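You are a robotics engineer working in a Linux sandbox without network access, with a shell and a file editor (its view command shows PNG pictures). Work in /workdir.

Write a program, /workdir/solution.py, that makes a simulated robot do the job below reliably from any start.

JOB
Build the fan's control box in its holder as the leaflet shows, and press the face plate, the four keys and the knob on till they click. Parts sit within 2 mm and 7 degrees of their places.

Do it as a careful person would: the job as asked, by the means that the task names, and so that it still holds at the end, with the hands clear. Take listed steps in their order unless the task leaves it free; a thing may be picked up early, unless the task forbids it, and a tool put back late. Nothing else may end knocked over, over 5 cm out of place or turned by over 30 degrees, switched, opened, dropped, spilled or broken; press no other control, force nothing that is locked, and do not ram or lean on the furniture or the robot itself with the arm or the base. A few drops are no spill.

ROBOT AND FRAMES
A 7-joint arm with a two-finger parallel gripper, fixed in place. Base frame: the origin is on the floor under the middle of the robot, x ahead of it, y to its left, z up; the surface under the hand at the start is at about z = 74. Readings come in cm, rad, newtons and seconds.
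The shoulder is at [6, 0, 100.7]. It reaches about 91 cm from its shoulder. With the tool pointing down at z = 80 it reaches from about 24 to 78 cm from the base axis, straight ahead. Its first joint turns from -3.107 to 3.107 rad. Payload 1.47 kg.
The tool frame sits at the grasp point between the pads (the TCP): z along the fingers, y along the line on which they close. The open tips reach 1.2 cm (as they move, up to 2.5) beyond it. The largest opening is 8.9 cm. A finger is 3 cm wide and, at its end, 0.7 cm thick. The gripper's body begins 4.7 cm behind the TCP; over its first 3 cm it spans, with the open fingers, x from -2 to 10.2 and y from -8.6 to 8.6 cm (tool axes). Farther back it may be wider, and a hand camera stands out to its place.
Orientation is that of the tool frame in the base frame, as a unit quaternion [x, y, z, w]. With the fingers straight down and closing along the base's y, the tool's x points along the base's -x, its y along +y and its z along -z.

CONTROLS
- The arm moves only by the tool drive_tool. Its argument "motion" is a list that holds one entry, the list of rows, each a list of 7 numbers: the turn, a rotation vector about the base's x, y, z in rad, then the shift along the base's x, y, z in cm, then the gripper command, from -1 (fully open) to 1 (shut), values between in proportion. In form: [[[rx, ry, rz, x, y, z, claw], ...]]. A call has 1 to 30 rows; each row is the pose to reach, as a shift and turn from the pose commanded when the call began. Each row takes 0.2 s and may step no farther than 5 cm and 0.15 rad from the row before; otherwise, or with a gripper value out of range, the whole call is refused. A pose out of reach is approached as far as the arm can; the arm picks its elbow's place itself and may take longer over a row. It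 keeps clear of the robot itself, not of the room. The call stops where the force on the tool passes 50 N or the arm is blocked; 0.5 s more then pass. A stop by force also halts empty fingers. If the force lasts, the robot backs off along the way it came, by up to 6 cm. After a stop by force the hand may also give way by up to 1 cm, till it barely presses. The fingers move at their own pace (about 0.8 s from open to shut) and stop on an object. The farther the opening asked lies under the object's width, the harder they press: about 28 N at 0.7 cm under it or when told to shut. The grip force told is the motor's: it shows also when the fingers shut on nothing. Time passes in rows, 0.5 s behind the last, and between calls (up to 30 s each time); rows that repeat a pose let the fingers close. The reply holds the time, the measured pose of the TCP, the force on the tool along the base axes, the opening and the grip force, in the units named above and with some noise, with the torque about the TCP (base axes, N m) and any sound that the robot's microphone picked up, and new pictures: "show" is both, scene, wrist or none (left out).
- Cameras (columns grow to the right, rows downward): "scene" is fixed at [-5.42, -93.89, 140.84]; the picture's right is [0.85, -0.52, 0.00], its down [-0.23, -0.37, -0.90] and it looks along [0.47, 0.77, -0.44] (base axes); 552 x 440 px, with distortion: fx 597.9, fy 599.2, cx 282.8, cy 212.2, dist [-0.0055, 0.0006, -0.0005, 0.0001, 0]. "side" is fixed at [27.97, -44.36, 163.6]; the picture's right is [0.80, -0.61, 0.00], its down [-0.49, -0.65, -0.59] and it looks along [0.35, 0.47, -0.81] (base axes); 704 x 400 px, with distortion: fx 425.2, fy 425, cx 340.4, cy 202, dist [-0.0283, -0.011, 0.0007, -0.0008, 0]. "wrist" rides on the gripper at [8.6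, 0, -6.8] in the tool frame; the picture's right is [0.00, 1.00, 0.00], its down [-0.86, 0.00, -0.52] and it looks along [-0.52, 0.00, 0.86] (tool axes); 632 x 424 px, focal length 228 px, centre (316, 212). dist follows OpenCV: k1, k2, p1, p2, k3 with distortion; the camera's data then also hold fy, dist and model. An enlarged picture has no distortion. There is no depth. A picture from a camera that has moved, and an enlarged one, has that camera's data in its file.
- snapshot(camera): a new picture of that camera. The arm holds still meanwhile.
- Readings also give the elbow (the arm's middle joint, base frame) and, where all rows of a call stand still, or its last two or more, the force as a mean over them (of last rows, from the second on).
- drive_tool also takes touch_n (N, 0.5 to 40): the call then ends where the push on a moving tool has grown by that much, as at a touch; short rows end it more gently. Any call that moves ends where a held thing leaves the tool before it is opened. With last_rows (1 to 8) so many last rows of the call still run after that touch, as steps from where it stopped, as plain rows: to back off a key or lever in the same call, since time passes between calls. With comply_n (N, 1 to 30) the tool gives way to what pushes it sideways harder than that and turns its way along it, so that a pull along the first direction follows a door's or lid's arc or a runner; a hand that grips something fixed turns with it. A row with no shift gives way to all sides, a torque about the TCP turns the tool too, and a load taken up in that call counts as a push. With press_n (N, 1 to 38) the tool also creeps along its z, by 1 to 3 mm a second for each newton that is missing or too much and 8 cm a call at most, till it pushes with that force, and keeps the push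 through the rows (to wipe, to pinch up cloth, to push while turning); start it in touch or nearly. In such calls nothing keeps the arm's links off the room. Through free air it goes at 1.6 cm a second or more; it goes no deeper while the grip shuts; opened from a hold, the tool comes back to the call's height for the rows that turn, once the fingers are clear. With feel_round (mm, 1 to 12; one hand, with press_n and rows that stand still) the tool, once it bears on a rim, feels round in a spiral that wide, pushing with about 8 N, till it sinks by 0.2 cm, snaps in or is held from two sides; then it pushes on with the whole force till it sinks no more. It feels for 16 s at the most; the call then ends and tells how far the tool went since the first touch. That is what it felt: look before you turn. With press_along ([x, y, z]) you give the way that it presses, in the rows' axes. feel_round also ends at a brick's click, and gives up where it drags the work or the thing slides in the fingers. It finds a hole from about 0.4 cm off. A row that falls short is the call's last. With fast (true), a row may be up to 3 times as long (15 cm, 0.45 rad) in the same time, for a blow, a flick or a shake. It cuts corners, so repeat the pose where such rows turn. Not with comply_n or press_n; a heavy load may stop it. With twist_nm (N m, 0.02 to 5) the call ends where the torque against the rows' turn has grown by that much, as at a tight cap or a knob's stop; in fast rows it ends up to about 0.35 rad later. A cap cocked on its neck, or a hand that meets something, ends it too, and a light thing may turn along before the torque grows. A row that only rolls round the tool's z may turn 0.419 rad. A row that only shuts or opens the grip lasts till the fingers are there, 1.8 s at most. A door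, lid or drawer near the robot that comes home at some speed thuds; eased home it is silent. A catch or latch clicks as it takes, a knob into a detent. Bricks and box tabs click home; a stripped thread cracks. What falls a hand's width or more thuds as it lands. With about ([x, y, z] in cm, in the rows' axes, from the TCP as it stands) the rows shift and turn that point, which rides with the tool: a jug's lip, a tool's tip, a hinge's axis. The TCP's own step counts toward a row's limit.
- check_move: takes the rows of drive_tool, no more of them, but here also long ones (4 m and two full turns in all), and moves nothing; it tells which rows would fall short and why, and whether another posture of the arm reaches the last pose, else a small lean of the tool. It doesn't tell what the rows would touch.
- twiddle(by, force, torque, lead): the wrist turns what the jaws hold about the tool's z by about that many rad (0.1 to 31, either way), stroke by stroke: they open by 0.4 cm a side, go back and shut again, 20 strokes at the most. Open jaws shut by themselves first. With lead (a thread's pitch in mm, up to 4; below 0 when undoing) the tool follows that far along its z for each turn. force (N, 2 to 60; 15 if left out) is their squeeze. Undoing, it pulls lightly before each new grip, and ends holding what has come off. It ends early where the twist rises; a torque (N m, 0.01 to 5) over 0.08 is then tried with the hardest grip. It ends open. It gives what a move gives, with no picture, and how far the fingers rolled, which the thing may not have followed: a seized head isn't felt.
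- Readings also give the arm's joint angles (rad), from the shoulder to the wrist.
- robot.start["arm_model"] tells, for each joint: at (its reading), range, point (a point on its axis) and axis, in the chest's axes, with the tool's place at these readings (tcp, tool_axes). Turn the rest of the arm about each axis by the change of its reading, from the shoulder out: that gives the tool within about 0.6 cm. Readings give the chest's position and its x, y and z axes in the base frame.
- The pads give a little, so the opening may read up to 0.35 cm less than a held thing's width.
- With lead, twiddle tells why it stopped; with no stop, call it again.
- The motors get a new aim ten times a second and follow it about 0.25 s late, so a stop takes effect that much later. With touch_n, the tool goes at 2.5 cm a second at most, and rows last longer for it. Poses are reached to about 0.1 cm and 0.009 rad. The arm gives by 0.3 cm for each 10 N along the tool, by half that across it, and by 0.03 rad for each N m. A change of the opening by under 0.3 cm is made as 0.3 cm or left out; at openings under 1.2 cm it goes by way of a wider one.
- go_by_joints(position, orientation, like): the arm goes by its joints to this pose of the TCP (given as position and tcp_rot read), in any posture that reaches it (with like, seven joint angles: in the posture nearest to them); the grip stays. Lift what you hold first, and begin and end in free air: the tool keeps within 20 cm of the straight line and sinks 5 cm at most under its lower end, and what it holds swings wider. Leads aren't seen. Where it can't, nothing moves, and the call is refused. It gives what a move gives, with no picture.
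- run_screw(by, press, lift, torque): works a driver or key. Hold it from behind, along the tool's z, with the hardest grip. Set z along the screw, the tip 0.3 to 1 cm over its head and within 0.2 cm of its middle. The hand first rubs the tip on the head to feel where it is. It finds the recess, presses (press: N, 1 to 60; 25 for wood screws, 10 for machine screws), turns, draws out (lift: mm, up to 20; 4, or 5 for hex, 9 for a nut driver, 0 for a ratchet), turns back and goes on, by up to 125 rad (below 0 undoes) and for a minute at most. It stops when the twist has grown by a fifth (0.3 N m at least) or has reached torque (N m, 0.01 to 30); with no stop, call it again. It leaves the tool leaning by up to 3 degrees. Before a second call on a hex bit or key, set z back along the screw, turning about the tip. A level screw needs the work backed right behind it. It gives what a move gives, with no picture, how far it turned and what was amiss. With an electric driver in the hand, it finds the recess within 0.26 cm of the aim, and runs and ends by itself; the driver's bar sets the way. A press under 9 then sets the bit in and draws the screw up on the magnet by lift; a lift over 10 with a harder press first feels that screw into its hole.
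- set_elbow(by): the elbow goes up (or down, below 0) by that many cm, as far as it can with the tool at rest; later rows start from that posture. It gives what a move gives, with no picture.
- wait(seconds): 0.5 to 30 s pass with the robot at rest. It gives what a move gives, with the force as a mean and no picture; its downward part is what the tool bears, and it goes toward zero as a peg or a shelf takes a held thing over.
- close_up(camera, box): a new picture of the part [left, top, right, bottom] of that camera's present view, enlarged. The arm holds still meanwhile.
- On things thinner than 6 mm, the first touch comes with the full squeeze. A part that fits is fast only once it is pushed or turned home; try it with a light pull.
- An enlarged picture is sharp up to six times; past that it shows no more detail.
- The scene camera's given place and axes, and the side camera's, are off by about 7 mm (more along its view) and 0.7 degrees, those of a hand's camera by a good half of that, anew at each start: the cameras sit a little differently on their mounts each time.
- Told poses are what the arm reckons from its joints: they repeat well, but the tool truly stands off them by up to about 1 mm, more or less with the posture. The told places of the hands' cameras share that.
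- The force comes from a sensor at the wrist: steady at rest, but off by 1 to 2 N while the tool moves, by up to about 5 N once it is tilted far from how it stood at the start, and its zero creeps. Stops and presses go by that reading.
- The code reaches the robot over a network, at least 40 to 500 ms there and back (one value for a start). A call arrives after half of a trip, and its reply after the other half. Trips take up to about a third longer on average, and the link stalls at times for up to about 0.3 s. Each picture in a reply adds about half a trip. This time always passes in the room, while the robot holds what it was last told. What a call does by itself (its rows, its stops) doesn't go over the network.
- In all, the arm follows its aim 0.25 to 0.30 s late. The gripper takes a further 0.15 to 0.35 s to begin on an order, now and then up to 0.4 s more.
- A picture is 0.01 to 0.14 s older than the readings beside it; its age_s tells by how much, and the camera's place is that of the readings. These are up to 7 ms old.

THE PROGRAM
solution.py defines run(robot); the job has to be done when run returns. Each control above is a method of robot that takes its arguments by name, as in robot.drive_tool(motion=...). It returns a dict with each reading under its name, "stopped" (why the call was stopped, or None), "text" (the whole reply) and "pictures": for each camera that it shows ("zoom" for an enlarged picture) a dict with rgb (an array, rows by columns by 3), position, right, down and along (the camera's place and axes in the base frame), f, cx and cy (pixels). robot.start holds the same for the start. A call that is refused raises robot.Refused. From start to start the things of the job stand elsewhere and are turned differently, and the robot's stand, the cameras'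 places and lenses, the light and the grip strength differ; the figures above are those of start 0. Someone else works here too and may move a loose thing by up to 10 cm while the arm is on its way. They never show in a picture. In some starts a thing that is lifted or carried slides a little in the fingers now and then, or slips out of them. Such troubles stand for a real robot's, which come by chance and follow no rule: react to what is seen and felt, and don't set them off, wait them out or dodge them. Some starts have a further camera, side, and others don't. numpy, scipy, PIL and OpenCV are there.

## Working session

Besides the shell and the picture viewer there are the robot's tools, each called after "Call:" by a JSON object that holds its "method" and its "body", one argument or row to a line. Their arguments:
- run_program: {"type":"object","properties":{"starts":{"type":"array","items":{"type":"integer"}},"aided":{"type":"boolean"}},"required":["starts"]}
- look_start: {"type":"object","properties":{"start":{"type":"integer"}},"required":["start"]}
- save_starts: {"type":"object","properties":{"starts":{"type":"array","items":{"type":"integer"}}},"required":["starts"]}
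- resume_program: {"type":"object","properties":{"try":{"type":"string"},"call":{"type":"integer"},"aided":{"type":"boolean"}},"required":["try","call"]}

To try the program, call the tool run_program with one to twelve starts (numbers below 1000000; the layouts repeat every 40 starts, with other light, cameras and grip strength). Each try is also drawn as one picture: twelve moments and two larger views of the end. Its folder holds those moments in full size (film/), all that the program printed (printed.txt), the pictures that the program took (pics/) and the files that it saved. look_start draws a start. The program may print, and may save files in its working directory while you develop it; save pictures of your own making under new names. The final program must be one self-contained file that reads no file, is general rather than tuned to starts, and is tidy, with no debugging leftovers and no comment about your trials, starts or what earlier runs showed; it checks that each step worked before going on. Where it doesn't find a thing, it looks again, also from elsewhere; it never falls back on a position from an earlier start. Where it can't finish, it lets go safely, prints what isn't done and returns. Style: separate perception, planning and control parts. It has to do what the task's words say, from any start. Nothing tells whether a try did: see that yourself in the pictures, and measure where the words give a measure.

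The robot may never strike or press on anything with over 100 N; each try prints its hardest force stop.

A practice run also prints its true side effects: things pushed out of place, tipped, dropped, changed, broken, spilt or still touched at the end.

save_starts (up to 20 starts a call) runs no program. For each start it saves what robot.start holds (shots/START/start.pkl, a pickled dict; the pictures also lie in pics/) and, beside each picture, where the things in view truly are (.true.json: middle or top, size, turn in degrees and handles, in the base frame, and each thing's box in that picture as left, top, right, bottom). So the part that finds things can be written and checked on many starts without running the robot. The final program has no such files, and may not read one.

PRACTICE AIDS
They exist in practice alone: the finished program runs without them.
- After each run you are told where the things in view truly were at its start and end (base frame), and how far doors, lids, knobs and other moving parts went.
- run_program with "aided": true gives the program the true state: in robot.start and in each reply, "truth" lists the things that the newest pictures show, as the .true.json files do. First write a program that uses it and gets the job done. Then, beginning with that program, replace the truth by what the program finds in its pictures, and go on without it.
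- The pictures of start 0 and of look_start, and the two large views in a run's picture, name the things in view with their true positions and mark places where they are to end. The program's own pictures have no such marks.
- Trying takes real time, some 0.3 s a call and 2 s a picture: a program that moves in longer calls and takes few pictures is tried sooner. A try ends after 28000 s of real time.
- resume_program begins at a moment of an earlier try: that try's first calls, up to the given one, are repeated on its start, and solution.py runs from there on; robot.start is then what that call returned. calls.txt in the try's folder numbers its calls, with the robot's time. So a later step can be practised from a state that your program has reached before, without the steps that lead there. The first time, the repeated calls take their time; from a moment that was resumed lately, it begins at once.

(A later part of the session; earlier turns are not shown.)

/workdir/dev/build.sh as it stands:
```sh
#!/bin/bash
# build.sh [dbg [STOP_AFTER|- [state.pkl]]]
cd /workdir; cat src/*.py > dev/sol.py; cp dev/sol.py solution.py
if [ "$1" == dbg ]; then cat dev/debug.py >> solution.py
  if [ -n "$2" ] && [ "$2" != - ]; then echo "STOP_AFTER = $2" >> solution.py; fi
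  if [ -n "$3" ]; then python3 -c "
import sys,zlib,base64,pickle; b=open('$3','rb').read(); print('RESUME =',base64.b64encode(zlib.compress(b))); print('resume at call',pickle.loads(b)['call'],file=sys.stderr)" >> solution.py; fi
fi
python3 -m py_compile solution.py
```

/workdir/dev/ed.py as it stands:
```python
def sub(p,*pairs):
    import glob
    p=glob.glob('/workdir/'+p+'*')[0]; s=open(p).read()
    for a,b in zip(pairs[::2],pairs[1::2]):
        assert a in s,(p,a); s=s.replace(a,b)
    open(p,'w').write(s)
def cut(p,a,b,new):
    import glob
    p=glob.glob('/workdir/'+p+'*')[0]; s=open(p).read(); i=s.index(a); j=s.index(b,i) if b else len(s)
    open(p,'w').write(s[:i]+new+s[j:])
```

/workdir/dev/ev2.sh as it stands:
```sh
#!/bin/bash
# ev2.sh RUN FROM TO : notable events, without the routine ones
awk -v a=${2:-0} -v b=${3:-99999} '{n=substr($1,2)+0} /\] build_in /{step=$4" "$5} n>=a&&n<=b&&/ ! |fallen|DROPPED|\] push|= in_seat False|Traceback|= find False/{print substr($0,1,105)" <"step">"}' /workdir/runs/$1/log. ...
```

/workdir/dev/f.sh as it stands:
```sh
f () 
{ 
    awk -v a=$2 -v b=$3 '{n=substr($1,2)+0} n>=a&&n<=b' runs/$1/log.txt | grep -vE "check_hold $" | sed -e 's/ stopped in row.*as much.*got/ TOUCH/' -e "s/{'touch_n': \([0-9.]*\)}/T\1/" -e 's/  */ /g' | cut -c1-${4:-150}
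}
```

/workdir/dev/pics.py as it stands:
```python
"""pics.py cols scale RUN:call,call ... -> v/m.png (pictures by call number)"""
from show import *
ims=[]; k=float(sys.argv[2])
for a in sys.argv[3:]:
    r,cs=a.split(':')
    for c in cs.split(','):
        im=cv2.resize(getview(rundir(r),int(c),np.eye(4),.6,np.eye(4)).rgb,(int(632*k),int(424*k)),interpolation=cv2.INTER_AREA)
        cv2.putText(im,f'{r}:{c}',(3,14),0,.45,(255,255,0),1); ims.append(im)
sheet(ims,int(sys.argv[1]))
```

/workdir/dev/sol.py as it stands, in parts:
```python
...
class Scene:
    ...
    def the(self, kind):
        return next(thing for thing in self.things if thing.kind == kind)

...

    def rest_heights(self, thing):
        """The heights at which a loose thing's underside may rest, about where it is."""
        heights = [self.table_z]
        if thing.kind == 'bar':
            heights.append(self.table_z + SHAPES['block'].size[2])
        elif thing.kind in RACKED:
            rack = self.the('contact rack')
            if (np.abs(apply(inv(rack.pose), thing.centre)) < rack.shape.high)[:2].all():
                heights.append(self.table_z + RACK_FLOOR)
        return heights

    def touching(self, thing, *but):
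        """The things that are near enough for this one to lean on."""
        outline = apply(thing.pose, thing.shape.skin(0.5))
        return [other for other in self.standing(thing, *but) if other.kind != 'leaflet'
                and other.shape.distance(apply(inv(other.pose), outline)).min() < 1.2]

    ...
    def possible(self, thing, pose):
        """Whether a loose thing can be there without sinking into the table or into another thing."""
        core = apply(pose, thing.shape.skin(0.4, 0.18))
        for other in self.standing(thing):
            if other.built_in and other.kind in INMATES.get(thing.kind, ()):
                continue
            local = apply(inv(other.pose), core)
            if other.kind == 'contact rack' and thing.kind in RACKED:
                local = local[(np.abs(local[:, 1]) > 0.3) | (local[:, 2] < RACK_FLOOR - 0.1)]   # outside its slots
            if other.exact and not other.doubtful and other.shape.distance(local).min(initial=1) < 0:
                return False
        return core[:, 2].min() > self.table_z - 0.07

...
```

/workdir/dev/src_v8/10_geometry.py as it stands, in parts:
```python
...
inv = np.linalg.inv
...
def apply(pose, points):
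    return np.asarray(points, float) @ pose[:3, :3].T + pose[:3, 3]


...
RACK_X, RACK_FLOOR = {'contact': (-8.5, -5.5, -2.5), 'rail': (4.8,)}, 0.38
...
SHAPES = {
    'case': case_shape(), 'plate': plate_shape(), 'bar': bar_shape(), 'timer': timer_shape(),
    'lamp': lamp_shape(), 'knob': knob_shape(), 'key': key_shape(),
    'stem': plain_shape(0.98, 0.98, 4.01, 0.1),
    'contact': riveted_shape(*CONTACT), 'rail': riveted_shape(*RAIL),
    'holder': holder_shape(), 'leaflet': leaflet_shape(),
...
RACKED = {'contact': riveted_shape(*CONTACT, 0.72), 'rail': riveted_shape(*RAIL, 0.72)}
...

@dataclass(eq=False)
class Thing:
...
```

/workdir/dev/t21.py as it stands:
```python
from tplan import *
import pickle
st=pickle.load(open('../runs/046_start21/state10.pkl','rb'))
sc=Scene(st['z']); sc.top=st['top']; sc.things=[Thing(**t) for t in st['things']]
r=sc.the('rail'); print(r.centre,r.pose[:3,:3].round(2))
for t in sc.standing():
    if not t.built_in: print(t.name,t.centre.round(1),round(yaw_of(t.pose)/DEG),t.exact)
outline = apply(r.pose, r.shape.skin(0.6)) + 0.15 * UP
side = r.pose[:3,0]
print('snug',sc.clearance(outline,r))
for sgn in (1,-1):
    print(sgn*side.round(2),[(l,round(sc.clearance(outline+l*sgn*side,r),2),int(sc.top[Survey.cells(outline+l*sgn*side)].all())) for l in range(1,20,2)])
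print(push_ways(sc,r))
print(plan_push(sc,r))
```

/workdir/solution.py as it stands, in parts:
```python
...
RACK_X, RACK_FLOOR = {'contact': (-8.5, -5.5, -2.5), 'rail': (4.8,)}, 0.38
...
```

Call:
{"method": "resume_program", "body": {
  "try": "046_start21",
  "call": 411,
  "aided": true
}}

```text
start 21: the program ran to its end; ended at 1071 s after 104 calls; force stops 0; side effects: none; picture: runs/047_start21/film.png
truly, at the start (base frame, cm): cream switch case middle [47.4, 24.2, 74.8], turned -138.0 degrees; black key stem middle [66.1, 1.7, 76.0], turned -88.0 degrees; black key stem middle [74.5, -20.6, 76.0], turned -176.0 degrees; black key stem middle [46.0, -31.7, 76.0], turned 30.0 degrees; black key stem middle [52.2, -21.9, 76.0], turned -13.0 degrees; orange pilot lamp middle [84.9, -33.7, 75.7], turned 1.0 degrees; steel latch bar middle [73.7, -11.5, 74.7], turned -90.0 degrees; copper speed contact middle [63.5, -19.0, 75.5], turned -90.0 degrees; copper speed contact middle [63.5, -22.0, 75.5], turned -90.0 degrees; copper speed contact middle [63.5, -25.0, 75.5], turned -90.0 degrees; brass contact rail middle [63.5, -32.3, 75.5], turned -90.0 degrees; clockwork timer middle [72.0, 5.1, 76.1], turned -143.0 degrees; grey face plate middle [70.5, 25.2, 74.8], turned -82.0 degrees; red push key middle [48.7, -25.5, 74.7], turned 108.0 degrees; white push key middle [68.9, -5.6, 74.7], turned 173.0 degrees; yellow push key middle [40.2, -6.3, 74.7], turned 118.0 degrees
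truly, at the end (base frame, cm): cream switch case middle [60.9, -1.9, 75.8], turned -90.0 degrees; black key stem middle [60.9, 2.3, 77.4], turned -1.0 degrees; black key stem middle [61.0, 4.7, 77.4], turned 0.0 degrees; black key stem middle [60.9, -2.5, 77.4], turned 179.0 degrees; black key stem middle [60.9, -0.1, 77.4], turned 90.0 degrees; orange pilot lamp middle [84.9, -33.7, 75.7], turned 1.0 degrees; steel latch bar middle [60.9, 1.1, 76.8], turned 89.0 degrees; copper speed contact middle [59.2, -2.6, 76.5], turned -90.0 degrees; copper speed contact middle [59.2, -0.1, 76.5], turned -90.0 degrees; copper speed contact middle [59.2, 2.3, 76.5], turned -90.0 degrees; brass contact rail middle [62.8, 1.1, 76.5], turned 90.0 degrees; clockwork timer middle [72.0, 5.1, 76.1], turned -143.0 degrees; grey face plate middle [70.5, 25.2, 74.8], turned -82.0 degrees; red push key middle [48.7, -25.5, 74.7], turned 108.0 degrees; white push key middle [68.9, -5.6, 74.7], turned 173.0 degrees; yellow push key middle [40.2, -6.3, 74.7], turned 118.0 degrees
```

```bash
cd /workdir; . dev/f.sh; f 047_start21 411 520 150 | grep -v "RIVETS\|rivet_ev" | head -90
```

```text
[412] build_in yellow rail x-3.0
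[412] rearrange rail yellow rail x-3.0
[412] push rail 
[413] drive 1 [56.9, 14.6, 85.5] F [-0.1, -0.4, -1.0] gap 0.0 
[415] drive 14 T5 [66.56, -27.94, 77.01] F [-0.2, -0.1, -0.6] gap 0.0 
[416] drive 10 T2 [66.53, -27.95, 76.75] F [-0.4, -0.1, -0.2] gap 0.0 TOUCH
[417] drive 15 {'press_n': 4} [68.97, -28.18, 76.73] F [-2.0, -0.3, 3.6] gap 0.0 
[418] drive 3 [68.96, -28.18, 76.74] [-0.689, 0.725, 0.001, -0.001] F [0.0, -0.3, 0.0] gap 0.0 
[420] drive 1 [69.03, -28.16, 79.76] F [-0.3, -0.4, -0.8] gap 0.61 
[420] study rail (70.12,-28.23,74.15| up[ 0. -1. 0.] z[-1. 0.05 0. ])
[426] fit#72 fallen rail c[ 69. -28.1 74.1] up[ 0. -1. -0.] s0.87 true[ 0. -0.1 0.1] tilt 90
[426] tell_way_up rail
[430] = study 0.8689400059208293
[430] rearrange rail yellow rail x-3.0
[430] pick rail grasp(1.45,-2.48,1.15| up[0. 1. 0.] z[ 0.87 -0.5 0. ]) w2.3 o3.7 up[1. 0. 0.]
[431] drive 1 [62.55, -25.17, 86.86] F [-0.1, -0.2, -0.5] gap 3.69 
[431] look_over rail (69.04,-26.69,76.63| up[-0.87 -0. 0.5 ] z[0.05 0.86 0.5 ])
[433] fit#75 look_over rail v[433] (70.14,-28.16,74.15| up[ 0. -1. -0.] z[-1. 0.05 -0. ]) s0.82/0.80
[435] drive 13 T5 [69.1, -26.73, 77.54] F [-0.1, -0.3, -0.4] gap 3.69 
[436] fit#76 pinpoint rail v[433, 436] (70.12,-28.18,73.91| up[-0.04 -1. 0.01] z[-1. 0.05 0.01]) s0.75/0.75
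[436] fit#77 pinpoint rail v[433, 436] (70.15,-28.15,74.26| up[-0.04 -1. 0.01] z[-1. 0.05 0.01]) s0.54/0.58
[436] fit#78 pinpoint rail v[433, 436] (70.14,-28.17,74.12| up[-0. -1. -0.] z[-1. 0.05 -0. ]) s0.70/0.73
[436] = look_over True
[436] lower_round rail grasp(1.45,-2.48,1.15| up[0. 1. 0.] z[ 0.87 -0.5 0. ]) w2.3 o3.7 up[1. 0. 0.]
[437] drive 3 [69.04, -26.61, 77.55] [-0.595, 0.63, -0.345, -0.361] F [0.1, -0.2, -0.8] gap 3.69 
[438] drive 4 T3 [69.04, -26.6, 77.1] F [0.2, -0.2, -0.6] gap 3.69 
[439] drive 15 T2 [69.13, -26.63, 76.42] F [0.2, -0.4, -0.3] gap 3.69 TOUCH
[440] drive 3 [69.13, -26.64, 76.42] [-0.596, 0.628, -0.343, -0.364] F [0.2, -0.3, -0.3] gap 3.69 
[440] = lower_round True
[441] drive 1 [69.13, -26.66, 76.52] F [0.3, -0.3, -0.6] gap 2.28 
[442] fit#79 pick rail v[442] (1.34,-1.18,-2.45| up[ 0.87 -0.5 -0. ] z[-0. 1. -0.]) s0.63/0.60
[443] set_down 
[445] drive 1 [54.52, -33.54, 88.26] F [-0.1, -0.4, -1.0] gap 2.28 
[446] drive 15 T5 [54.49, -33.59, 81.84] F [0.1, -0.2, -0.5] gap 2.28 
[447] TRUTH brass contact rail off(tool) [0.03 0.05 0.07] yaw -74.0 tilt 90
[447] fit#80 follow_slide rail v[447] (1.28,-1.13,-2.46| up[ 0.87 -0.5 -0. ] z[-0. 1. -0.]) s0.86/0.86
[448] drive 3 [54.49, -33.53, 81.78] [0.965, 0.002, -0.262, 0.003] F [-0.3, 0.0, -1.0] gap 2.28 
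[449] drive 26 T2 [54.52, -33.54, 79.92] F [-0.1, -0.4, -0.2] gap 2.28 TOUCH
[450] drive 1 [54.52, -33.54, 79.92] F [0.1, -0.2, -0.3] gap 3.5 
[451] look_again rail
[451] study rail (52.15,-32.34,78.34| up[-1. -0. -0.] z[ 0. 1. -0.])
[457] fit#189 fallen rail c[ 52.1 -33.5 78.3] up[ 1. -0. -0.] s0.81 true[-0. -0.1 0.1] tilt 90
[457] tell_way_up rail
[462] = study 0.8141091669968207
[462] = look_again 0.8141091669968207
[462] rearrange rail yellow rail x-3.0
[462] pick rail grasp(1.55,0.00,2.80| up[-0.87 0. 0.5 ] z[0.87 0. 0.5 ]) w0.4 o1.8 up[0. 0. 1.]
[463] drive 1 [61.96, -39.39, 86.73] F [-0.3, -0.2, -0.5] gap 1.79 
[463] look_over rail (52.100,-35.190,79.895|89.49 t30.0,-0.3)
[465] fit#192 look_over rail v[465] (52.13,-32.39,78.34| up[ 1. -0. -0.] z[-0. -1. -0.]) s0.99/0.99
[467] fit#193 pinpoint rail v[465, 467] (52.16,-32.45,78.42| up[ 1. -0. -0.01] z[-0. -1. -0.01]) s0.97/0.98
[467] fit#194 pinpoint rail v[465, 467] (52.16,-32.39,78.35| up[ 1. -0. -0.] z[-0. -1. -0.]) s0.92/0.95
[467] = look_over True
[467] lower_round rail grasp(1.55,0.00,2.80| up[-0.87 0. 0.5 ] z[0.87 0. 0.5 ]) w0.4 o1.8 up[0. 0. 1.]
[468] drive 3 [52.13, -35.23, 86.35] [-0.68, 0.687, 0.182, 0.183] F [0.0, -0.3, -0.3] gap 1.79 
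[469] drive 24 T3 [52.23, -35.2, 79.9] F [-0.4, -0.3, -0.2] gap 1.79 
[469] = lower_round True
[470] drive 1 [52.23, -35.22, 79.9] F [-0.1, -0.3, -0.3] gap 0.42 
[471] fit#195 pick rail v[471] (1.70,-0.01,-2.77| up[0.86 0. 0.51] z[-0.86 0. 0.51]) s0.87/0.87
[472] set_down 
[474] drive 1 [45.8, -30.03, 83.29] F [0.1, 0.1, -1.2] gap 0.42 
[475] drive 11 T5 [45.74, -29.93, 78.81] F [-0.3, 0.3, -1.2] gap 0.42 
[476] TRUTH brass contact rail off(tool) [ 0.1 0.08 -0.03] yaw 0.0 tilt 0
[476] fit#196 follow_slide rail v[476] (1.68,-0.04,-2.71| up[ 0.86 -0. 0.5 ] z[-0.86 -0. 0.5 ]) s0.88/0.88
[477] drive 3 [45.72, -30.05, 78.81] [0.869, -0.001, 0.495, -0.004] F [0.1, 0.5, -1.2] gap 0.42 
[478] drive 26 T2 [45.75, -30.01, 76.76] F [-0.3, -0.1, -0.6] gap 0.42 TOUCH
[479] drive 1 [45.75, -30.01, 76.76] F [-0.4, 0.2, -0.6] gap 1.6 
[480] look_again rail
[480] study rail (47.284,-29.999,73.954|-179.93)
[480] unwind
[482] UNWOUND [-0.672, -0.25, 0.024, 2.206, 0.005, 1.189, -0.003]
[488] fit#286 fallen rail c[ 47.3 -30. 75. ] up[-0. 0. -1.] s0.86 true[ 0. -0.1 0.1] tilt 0
[488] tell_way_up rail
[492] = study 0.8641839337050384
[492] = look_again 0.8641839337050384
[492] pick rail grasp(-5.100,0.000,4.052|180.00) w0.4 o1.8
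[493] drive 1 [41.64, -39.82, 86.78] F [-0.2, 0.1, -0.6] gap 1.86 
[493] look_over rail (42.194,-29.962,78.007|-179.94)
[495] fit#289 look_over rail v[495] (47.280,-29.955,73.955|-0.02) s0.76/0.76
[497] drive 10 T5 [42.19, -30.08, 79.39] F [-0.3, -0.1, -0.2] gap 1.86 
[498] fit#290 pinpoint rail v[495, 498] (47.316,-30.000,73.676|0.18 t-0.6,-0.3) s0.75/0.76
[498] fit#291 pinpoint rail v[495, 498] (47.286,-30.002,73.959|0.05 t-0.6,-0.3) s0.78/0.79
[498] fit#292 pinpoint rail v[495, 498] (47.279,-29.979,73.940|0.07) s0.75/0.77
[498] = look_over True
[498] lower_round rail grasp(-5.100,0.000,4.052|180.00) w0.4 o1.8
[499] drive 3 [42.23, -30.0, 79.43] [1.0, 0.003, 0.0, 0.001] F [-0.1, -0.2, -0.4] gap 1.86 
[500] drive 7 T3 [42.17, -29.95, 77.96] F [0.0, -0.2, -0.5] gap 1.86 
[500] = lower_round True
[501] drive 1 [42.17, -29.94, 77.97] F [-0.2, 0.2, -0.3] gap 0.42 
[502] fit#293 pick rail v[502] (-5.153,-0.032,-4.030|-179.96) s0.71/0.71
```

```bash
cd /workdir; dev/ev2.sh 046_start61 | tail -22; grep -n "build_in\|STATE" runs/046_start61/log.txt | tail -4
```

```text
[52] #140 bar c[ 73.7 -11.4 74.6] up[-0. 0.55 0.84] s0.88 true[ 0. -0.1 0.1] tilt 33 <>
[210] push bar 0.0 (73.660,-4.707,77.019|-90.24 t-2.5,-14.8) (73.674,-15.107,77.019|-90.24 t-2.5,-14.8) <bar x-3.0>
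[220] ! push Setback the bar did not go where it was pushed <bar x-3.0>
[227] = find False <bar x-3.0>
[233] #302 bar c[ 74.1 -12.5 74.2] up[-0. 0. 1.] s0.84 true[ 0.1 -0. 0. ] tilt 0 <bar x-3.0>
[269] DROPPED 0 [50.01, -9.31, 82.9] <bar x-3.0>
[276] = find False <bar x-3.0>
[282] #362 bar c[49.9 -9.3 74.1] up[ 0. -0. 1.] s0.85 true[ 0.1 -0. 0.1] tilt 0 <bar x-3.0>
[388] DROPPED 0 [63.68, -26.19, 84.53] <rail x-3.0>
[423] = in_seat False <rail x-3.0>
[432] = find False <rail x-3.0>
[438] #504 rail c[62.6 0.9 77.4] up[-0.01 -0.17 -0.99] s0.75 true[ 0.2 -0.1 -0.4] tilt 6 <rail x-3.0>
[453] ! pick Setback the rail is not where it was <rail x-3.0>
[464] = find False <rail x-3.0>
[470] #551 rail c[62.6 1. 77.1] up[ 0. -0. 1.] s0.66 true[ 0.2 -0. -0.6] tilt 0 <rail x-3.0>
[488] fallen None [484, 486, 488] <rail x-3.0>
[572] ! rearrange Stuck the rail cannot be grasped where it lies <rail x-3.0>
[572] ! build_in Stuck the rail cannot be grasped where it lies <rail x-3.0>
520:[376] STATE 9 call 376 cpu 69 t 732.3 MB 370
521:[376] build_in yellow rail x-3.0
769:[572]  ! build_in Stuck the rail cannot be grasped where it lies
770:[572] STATE 10 call 572 cpu 159 t 1151.6 MB 370
```

```bash
cd /workdir; . dev/f.sh; f 046_start61 376 456 160 | grep -v "RIVETS\|rivet_ev" | head -110; python3 dev/pics.py 2 1.0 046_start61:416,421,436,468
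```

```text
[376] fit#409 locate_base case v[376] (60.958,-1.993,74.897|-89.86) s0.97/0.97
[376] fit#410 offset_seen contact v[376] (59.220,2.306,75.300|-89.84) s0.92/0.92
[376] SEAT contact True [0.08 0.08 0. ] 0.92
[376] = in_seat True
[376] STATE 9 call 376 cpu 69 t 732.3 MB 370
[376] build_in yellow rail x-3.0
[376] pick rail grasp(-5.100,0.000,4.052|180.00) w0.4 o1.8
[377] drive 1 [52.05, 1.94, 84.78] F [0.6, -0.1, 0.3] gap 1.79 
[377] look_over rail (63.429,-27.199,78.327|90.09)
[379] fit#411 look_over rail v[379] (63.481,-32.229,74.275|-89.82) s0.88/0.88
[381] drive 9 T5 [63.46, -27.21, 79.69] F [0.7, -0.1, 0.3] gap 1.79 
[382] fit#412 pinpoint rail v[379, 382] (63.507,-32.209,74.239|-89.81 t0.9,-1.0) s0.88/0.90
[382] fit#413 pinpoint rail v[379, 382] (63.469,-32.230,74.276|-89.62) s0.93/0.93
[382] = look_over True
[382] lower_round rail grasp(-5.100,0.000,4.052|180.00) w0.4 o1.8
[383] drive 3 [63.35, -27.14, 79.68] [0.707, -0.707, 0.002, -0.002] F [0.6, -0.1, 0.4] gap 1.79 
[384] drive 7 T3 [63.5, -27.09, 78.34] F [0.5, 0.1, 0.4] gap 1.79 
[384] = lower_round True
[385] drive 1 [63.5, -27.09, 78.35] F [0.6, 0.0, 0.5] gap 0.4 
[386] fit#414 pick rail v[386] (-5.120,-0.008,-4.110|-180.00 t0.0,-0.4) s0.71/0.70
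[387] insert yellow rail x-3.0
[388] DROPPED 0 [63.68, -26.19, 84.53]
[388] ! insert Slipped dropped on purpose
[389] drive 1 [63.73, -26.18, 84.57] F [0.5, 0.1, 0.4] gap 0.61 
[395] recheck 
[395] search 
[395] find rail 
[395] inspect rail (63.437,-32.299,74.275|-89.91)
[397] fit#415 recognise rail (63.499,-31.800,74.275|-90.95) s0.81/0.80
[397] = inspect 0.8001917869347627
[397] = find True
[397] pick rail grasp(-5.100,0.000,4.052|180.00) w0.4 o1.8
[398] drive 1 [57.31, -28.86, 86.78] F [0.5, 0.0, 0.3] gap 1.79 
[398] look_over rail (63.583,-26.701,78.327|89.05)
[400] fit#419 look_over rail v[400] (63.511,-32.064,74.275|-90.92) s0.87/0.87
[402] drive 9 T5 [63.56, -26.65, 79.6] F [0.5, -0.1, 0.4] gap 1.79 
[403] fit#420 pinpoint rail v[400, 403] (63.462,-32.175,74.074|-90.84 t-2.5,0.5) s0.89/0.91
[403] fit#421 pinpoint rail v[400, 403] (63.473,-32.141,73.892|-90.91) s0.87/0.91
[403] = look_over True
[403] lower_round rail grasp(-5.100,0.000,4.052|180.00) w0.4 o1.8
[404] drive 3 [63.51, -27.04, 79.62] [-0.699, 0.715, 0.0, -0.001] F [0.6, 0.0, 0.3] gap 1.79 
[405] drive 8 T3 [63.55, -27.09, 78.0] F [0.3, 0.1, 0.5] gap 1.79 
[405] = lower_round True
[406] drive 1 [63.54, -27.09, 77.88] F [0.3, 0.2, 0.4] gap 0.4 
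[407] fit#422 pick rail v[407] (-5.074,-0.008,-3.995|-179.61 t-0.0,-0.1) s0.82/0.82
[408] insert yellow rail x-3.0
[411] TRUTH brass contact rail off(tool) [-0.34 0.1 -0.81] yaw 90.0 tilt 5
[411] fit#423 follow_slide rail v[411] (-4.863,-0.012,-4.191|-179.76 t-0.0,-1.7) s0.86/0.86
[411] SLIDE rail [-0.18 -0. 0.2 ] -1.6
[411] fit#424 insert rail v[411] (69.688,0.831,80.738|90.06 t-1.5,0.3) s0.86/0.86
[413] drive 10 T5 [62.69, -4.02, 80.58] F [0.6, 0.1, -0.1] gap 0.4 
[414] TRUTH brass contact rail off(tool) [-0.15 0.1 -1.08] yaw 90.0 tilt 3
[414] fit#425 follow_slide rail v[414] (-4.804,-0.004,-4.382|-179.85 t0.0,-3.3) s0.79/0.79
[414] SLIDE rail [-0.03 0.01 0.19] -1.6
[414] fit#426 locate_base case v[414] (60.971,-1.983,74.897|-89.95) s0.77/0.77
[415] drive 3 [62.72, -4.0, 80.24] [0.708, 0.706, 0.019, -0.019] F [0.4, 0.1, -0.3] gap 0.4 
[416] drive 10 T6 [62.81, -4.04, 79.26] F [1.8, 0.6, 2.9] gap 0.4 
[417] drive 1 [62.87, -4.07, 79.3] F [1.5, 0.4, 3.6] gap 0.99 
[418] in_seat yellow rail x-3.0 rail 0.0
[419] fit#427 locate_base case v[419] (60.870,-2.020,74.897|-89.91) s0.78/0.77
[419] fit#428 offset_seen rail v[419] (62.717,0.967,75.301|90.55) s0.86/0.85
[419] SEAT rail True [0.12 0. 0. ] 0.86
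[421] fit#429 locate_base case v[421] (60.818,-2.047,74.897|-89.90) s0.83/0.83
[421] fit#430 offset_seen rail v[421] (62.710,0.744,75.295|90.27) s0.84/0.84
[421] SEAT rail False [ 0.16 -0.2 0. ] 0.84
[423] fit#431 locate_base case v[423] (60.823,-2.063,74.898|-89.94) s0.78/0.77
[423] fit#432 offset_seen rail v[423] (62.329,0.687,75.309|89.60) s0.61/0.59
[423] SEAT rail False [-0.24 -0.24 0. ] 0.61
[423] = in_seat False
[424] drive 1 [64.5, 0.76, 86.77] F [0.4, 0.0, 0.3] gap 0.61 
[430] recheck 
[430] search 
[430] find rail 
[430] inspect rail (63.437,-32.299,74.275|-89.91)
[432] recognise None last #436
[432] = inspect 0.0
[432] = find False
[432] find rail 
[432] study rail (62.570,0.939,75.296|90.06)
[438] fit#504 fallen rail c[62.6 0.9 77.4] up[-0.01 -0.17 -0.99] s0.75 true[ 0.2 -0.1 -0.4] tilt 6
[438] tell_way_up rail
[442] = study 0.7484660769195584
[442] = find True
[442] rearrange rail yellow rail x-3.0
[442] pick rail grasp(-5.28,0.00,-1.57| up[ 0.25 0. -0.97] z[ 0.25 0. -0.97]) w0.4 o1.1 up[-0. -0. -1.]
[443] drive 1 [67.35, 5.8, 86.77] F [0.4, 0.0, 0.2] gap 1.12 
[443] look_over rail (63.041,-4.334,80.146|92.53 t-15.2,9.4)
[445] fit#507 look_over rail v[445] (62.86,0.81,78.56| up[-0.01 -0.17 -0.99] z[-0.17 -0.01 -0.99]) s0.48/0.44
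[447] drive 5 T5 [63.38, -4.32, 82.19] F [0.3, 0.2, 0.5] gap 1.12 
[448] fit#508 pinpoint rail v[445, 448] (62.77,0.80,78.40| up[-0.06 -0.13 -0.99] z[-0.13 -0.06 -0.99]) s0.64/0.69
[448] fit#509 pinpoint rail v[445, 448] (62.48,1.50,76.58| up[-0. 0. -1.] z[ 0. -0. -1.]) s0.40/0.60
[448] = look_over True
[448] lower_round rail grasp(-5.28,0.00,-1.57| up[ 0.25 0. -0.97] z[ 0.25 0. -0.97]) w0.4 o1.1 up[-0. -0. -1.]
[449] drive 3 [63.31, -4.35, 82.26] [0.701, -0.692, 0.067, 0.16] F [0.5, 0.0, 0.4] gap 1.12 
[450] drive 9 T3 [62.99, -4.35, 80.28] F [0.5, -0.1, 0.2] gap 1.12 
[450] = lower_round True
[451] STOP time: 885.3 | position: [63.02, -4.37, 80.21] | tcp_rot: [0.702, -0.692, 0.062, 0.157] | force: [0.6, 0.0, 0.4] | mean force: [0.52, -0.13, 0.41] | t
[451] drive 1 [63.02, -4.37, 80.21] F [0.6, 0.0, 0.4] gap 0.0 stopped in row 1: the held thing left the tool; the commanded pose is now the measured one
[452] drive 1 [63.02, -4.37, 80.21] F [0.5, 0.0, 0.3] gap 1.09 
[453] ! pick Setback the rail is not where it was
[453] ! rearrange Setback the rail is not where it was
[454] drive 1 [63.43, -4.39, 83.18] F [0.4, 0.1, 0.5] gap 0.61 Traceback (most recent call last):
  File "/workdir/dev/pics.py", line 7, in <module>
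    im=cv2.resize(getview(rundir(r),int(c),np.eye(4),.6,np.eye(4)).rgb,(int(632*k),int(424*k)),interpolation=cv2.INTER_AREA)
                  ~~~~~~~^^^^^^^^^^^^^^^^^^^^^^^^^^^^^^^^^^^^^^^^^
  File "/workdir/dev/show.py", line 8, in getview
    f=dict(zip(calls[::-1],fs[::-1]))[i]
      ~~~~~~~~~~~~~~~~~~~~~~~~~~~~~~~^^^
KeyError: 416
```

View /workdir/v/m.png

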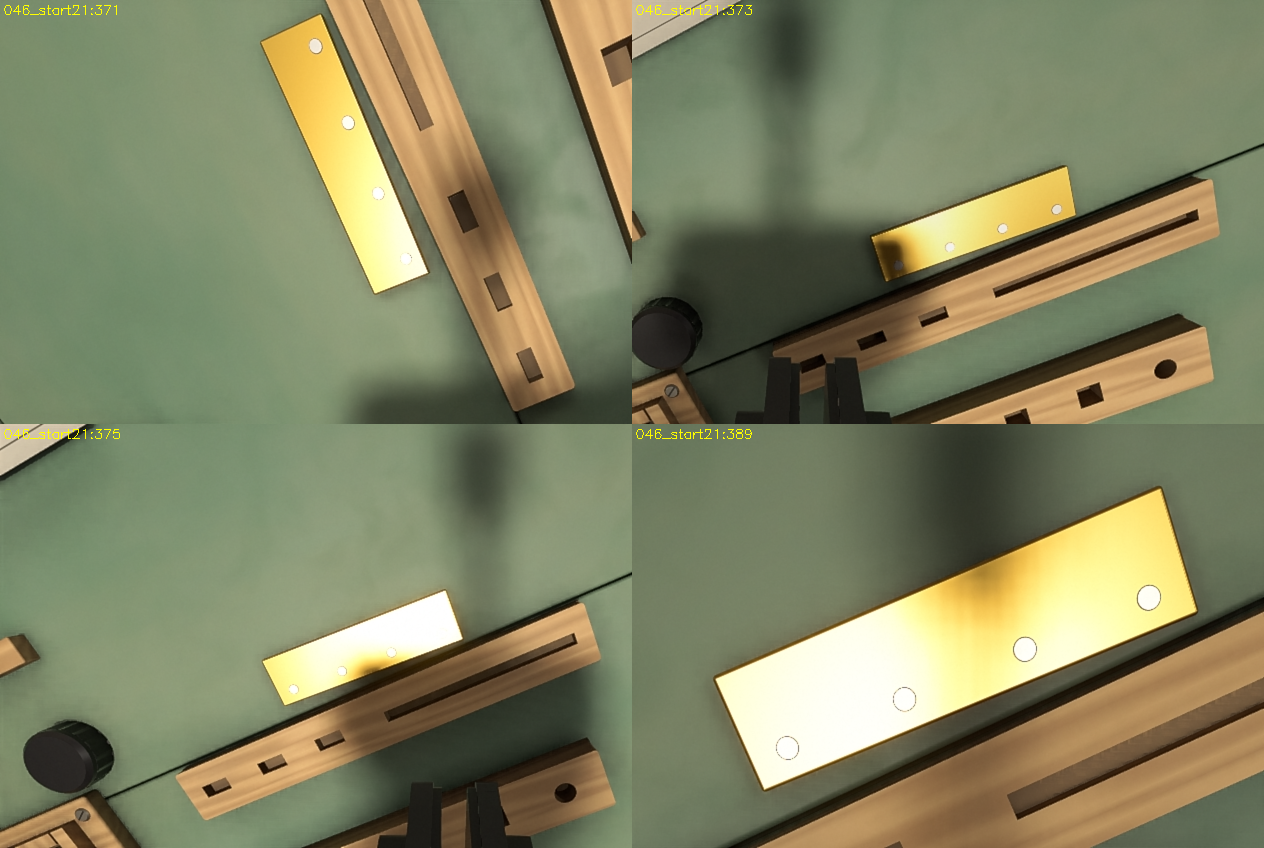

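```bash
cd /workdir; sed -n 275,290p src/10_geometry.py; sed -n 383,432p src/10_geometry.py; grep -n "def rack\|rack_shape" -A12 src/10_geometry.py | head -50
```

```text
# Places in the case's frame.
STEM_X = (0.6, -1.8, -4.2, -6.6)
LAMP_X, TIMER_X = 2.5, 5.8
CONTACT_Y, RAIL_Y = -1.8, 1.75
CASE_FLOOR, CASE_TOP = 0.4, 1.6
HOLDER_FLOOR = 1.0
# Places of the contacts and the rail along their rack, and the depth of its slots.
RACK_X, RACK_FLOOR = {'contact': (-8.5, -5.5, -2.5), 'rail': (4.8,)}, 0.38
# Places of the rivets along the contacts and the rail, and their height.
RIVETS, RIVET_Z = {'contact': [0], 'rail': [-3.6, -1.2, 1.2, 3.6]}, 1.75


def case_shape():
    shape = Shape()
    shape.rect(0, 0, 0, 17.6, 5.8)
    shape.rect(0, 0, CASE_TOP, 17.6, 5.8)
    return shape.done()


def riveted_shape(length, width, rivets, bottom=0.0):
    """A contact or the rail, from some height up."""
    shape = Shape()
    shape.cushion(bottom, 2.3, length, width, 0.075)
    for x, side in product(rivets, (-1, 1)):
        shape.circle(x, side * (width / 2 + 0.03), RIVET_Z, 0.22, (X, UP))
    return shape.done()


def leaflet_shape():
    """The board leans back from its lower edge, which is the x axis; its foot lies behind it."""
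    shape = Shape()
    shape.solid(0, 7, 0, 26.5, 43, 14)
    shape.solids[0] = np.vstack([shape.solids[0], (0, -np.cos(27 * DEG), np.sin(27 * DEG), 0)])
    return shape.done()


CONTACT, RAIL = (1.19, 0.51, RIVETS['contact']), (8.78, 0.39, RIVETS['rail'])
SHAPES = {
    'case': case_shape(), 'plate': plate_shape(), 'bar': bar_shape(), 'timer': timer_shape(),
    'lamp': lamp_shape(), 'knob': knob_shape(), 'key': key_shape(),
    'stem': plain_shape(0.98, 0.98, 4.01, 0.1),
    'contact': riveted_shape(*CONTACT), 'rail': riveted_shape(*RAIL),
    'holder': holder_shape(), 'leaflet': leaflet_shape(),
    'contact rack': plain_shape(20.0, 2.6, 1.1, 0.05),
    'spare rack': plain_shape(18.0, 3.0, 1.6, 0.05),
    'block': plain_shape(8.0, 1.1, 0.87, 0.05),
}
# What shows of the parts that stand in the rack.
RACKED = {'contact': riveted_shape(*CONTACT, 0.72), 'rail': riveted_shape(*RAIL, 0.72)}
# The turn about its z after which a part looks and fits the same (0: any turn).
SYMMETRY = {'case': 2 * np.pi, 'plate': 2 * np.pi, 'stem': np.pi / 2, 'timer': 0, 'lamp': 0, 'knob': 0}

# The parts that are the same upside down.
REVERSIBLE = ('stem', 'bar')
# The directions of its own, besides z, that a part may have up after a fall.
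TUMBLES = {'case': [-UP], 'stem': [Y], 'contact': [Y, X], 'rail': [Y], 'timer': [Y], 'lamp': [Y],
           'plate': [-UP], 'key': [-UP, Y, X], 'knob': [-UP, Y]}
# The axes of the half turns that leave a part's outline the same but not its details; by default, just x.
FLIPS = {'case': (0 * UP, X, Y, UP), 'plate': (0 * UP, X, Y, UP), 'stem': (0 * UP,), 'bar': (0 * UP,)}
# The parts that reach into a part's hollow or through its holes once it is on the box.
INMATES = {'plate': ('stem', 'bar', 'contact', 'rail', 'timer', 'lamp'), 'bar': ('stem',), 'key': ('stem',),
           'knob': ('timer',)}
# The tints that a part shows besides its own.
SHEENS = {'contact': ('red', 'glare'), 'rail': ('glare',), 'bar': ('glare',), 'timer': ('glare',),
          'lamp': ('steel',), 'knob': ('metal',), 'case': ('glare',)}
```

```bash
cd /workdir/dev; python3 - <<'E'
from ed import *
cut('src/40_','    def rest_heights','    def touching','''    def rest_heights(self, thing):
        """The heights at which a loose thing's underside may rest, about where it is."""
        if thing.kind in RACKED:
            x, y, _ = apply(inv(self.the('contact rack').pose), thing.centre)
            if abs(x) < SHAPES['contact rack'].high[0] and abs(y) < 0.8:
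                return [self.table_z + RACK_FLOOR]
        return [self.table_z] + [self.table_z + SHAPES['block'].size[2]] * (thing.kind == 'bar')

''')
sub('src/40_',"""                local = local[(np.abs(local[:, 1]) > 0.3) | (local[:, 2] < RACK_FLOOR - 0.1)]   # outside its slots
""","""                local = local[~in_slots(local)]
""")
sub('src/10_',"""# The turn about its z after which""","""# The turn about its z after which""")
s=open('/workdir/src/10_geometry.py').read()
i=s.index('@dataclass',s.index('SHEENS ='))
print(s[s.index('SHEENS ='):i+60])
E
```

```text
SHEENS = {'contact': ('red', 'glare'), 'rail': ('glare',), 'bar': ('glare',), 'timer': ('glare',),
          'lamp': ('steel',), 'knob': ('metal',), 'case': ('glare',)}

TOOL_DOWN = turn(y=np.pi)
CAMERA_IN_TOOL = shift(8.64, 0, -6.74) @ turn(y=-np.arcsin(0.5168)) @ turn(z=np.pi / 2)
WIDEST = 8.89


def tip_reach(gap):
    """How far the finger tips stand beyond the TCP; they swing forward as they close."""
    return np.interp(gap, (0, 1.3, 2.2, 3.6, 4.4, 5.3, 6.2, 7.08, 8.0, 8.89),
                     (2.46, 2.5, 2.5, 2.44, 2.36, 2.22, 2.05, 1.82, 1.54, 1.21))


@lru_cache(maxsize=64)
def hand_shape(gap):
    """Fingers, links, body and camera in the tool frame."""
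    shape = Shape()
    tip = tip_reach(gap)
    for side in (-1, 1):
        shape.solid(0, side * (gap / 2 + 0.1), tip - 4.2, tip - 0.1, 2.96, 0.2)
        shape.solid(0, side * (gap / 2 + 0.45), tip - 4.2, tip, 3.2, 0.5)
        shape.solid(0, side * (gap / 2 + 1.05), tip - 4.2, tip - 0.85, 1.7, 0.72)
        shape.solid(0, side * (gap / 2 + 1.05), -4.7, tip - 3.9, 3.0, 1.7)
        shape.solid(0, side * (gap / 2 + 2.6), -6.5, tip - 5.0, 1.8, 1.6)
        shape.solid(0, side * (gap / 2 + 4.3), -7.5, tip - 6.2, 1.6, 1.8)
    shape.fingers = list(shape.bounds)
    shape.solid(0, 0, -9, -4.7, 5.4, 10.2)
    shape.solid(0, 0, -17, -9, 7.4, 10.2)
    shape.solid(-4.5, 0, -12.8, -8.4, 2.4, 3.6)
    shape.solid(0, 0, -32, -17, 10, 10)
    shape.done()
    camera = Shape()
    camera.solid(9.2, 0, -10.6, -6.8, 3.8, 4.2)
    camera.solid(5.5, 0, -13, -9, 4.0, 2.0)
    shape.body = np.concatenate([shape.skin(0.25), camera.skin(0.7)])
    return shape


def finger_edges(gap):
    """The edges of the fingers that the wrist camera always sees."""
    shape = Shape()
    tip = tip_reach(gap)
    for side in (-1, 1):
        pad, back = side * gap / 2, side * (gap / 2 + 0.7)
        shape.line((1.375, pad + side * 0.2, tip), (1.375, back, tip))
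        shape.line((1.59, back, tip - 0.5), (1.59, back, tip - 3.6))
        shape.line((1.2, pad, tip - 0.13), (-1.2, pad, tip - 0.13))
        shape.line((-1.46, pad, tip - 0.5), (-1.46, pad, tip - 3.0))
    shape.bounds.append((np.array([-1.6, -gap / 2, 0]), np.array([1.6, gap / 2, tip])))
    return shape.done()


@dataclass(eq=False)
class Thing:
    """Something on the ta
```

```bash
cd /workdir/dev; python3 - <<'E'
from ed import *
sub('src/10_','''def tip_reach(gap):''','''def in_slots(points):
    """Which points, given in the frame of the contacts' rack, lie in or over its slots."""
    along = [np.abs(points[:, 0] - x) < SHAPES[kind].high[0] + 0.05 for kind in RACK_X for x in RACK_X[kind]]
    return np.any(along, 0) & (np.abs(points[:, 1]) < 0.3) & (points[:, 2] > RACK_FLOOR - 0.1)


def tip_reach(gap):''')
E
cd ..; dev/build.sh; awk 'length>120' solution.py; python3 -m pyflakes solution.py 2>/dev/null; cd dev; python3 t21.py | tail -1 | cut -c1-80; python3 tplan.py 0 3 15 2>&1 | tail -3; cd ..; dev/build.sh dbg 10; echo "DROPS={'rail':1.0,'contact':0.3}" >> solution.py
```

```text
    heights = [height for height in scene.table_z + np.array([0.12, 0.5, 0.9, 1.3, 1.8, 2.3, 2.8]) if height < top - 0.2]
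         1.00000000e+00]]), on_top=True)
  File "/workdir/dev/tplan.py", line 26, in <module>
    g=plan_any_grasp(sc,t); r=np.hypot(*(t.pose[:2,3]-SHOULDER[:2]))
TypeError: plan_any_grasp() missing 1 required positional argument: 'turns'
```

```bash
cd /workdir/dev; python3 - <<'E'
from ed import *
sub('src/40_',"""    heights = [height for height in scene.table_z + np.array([0.12, 0.5, 0.9, 1.3, 1.8, 2.3, 2.8]) if height < top - 0.2]
""","""    heights = [z for z in scene.table_z + np.array([0.12, 0.5, 0.9, 1.3, 1.8, 2.3, 2.8]) if z < top - 0.2]
""")
E
cd ..; dev/build.sh dbg 10; echo "DROPS={'rail':1.0,'contact':0.3}" >> solution.py
```

```text
(no output)
```

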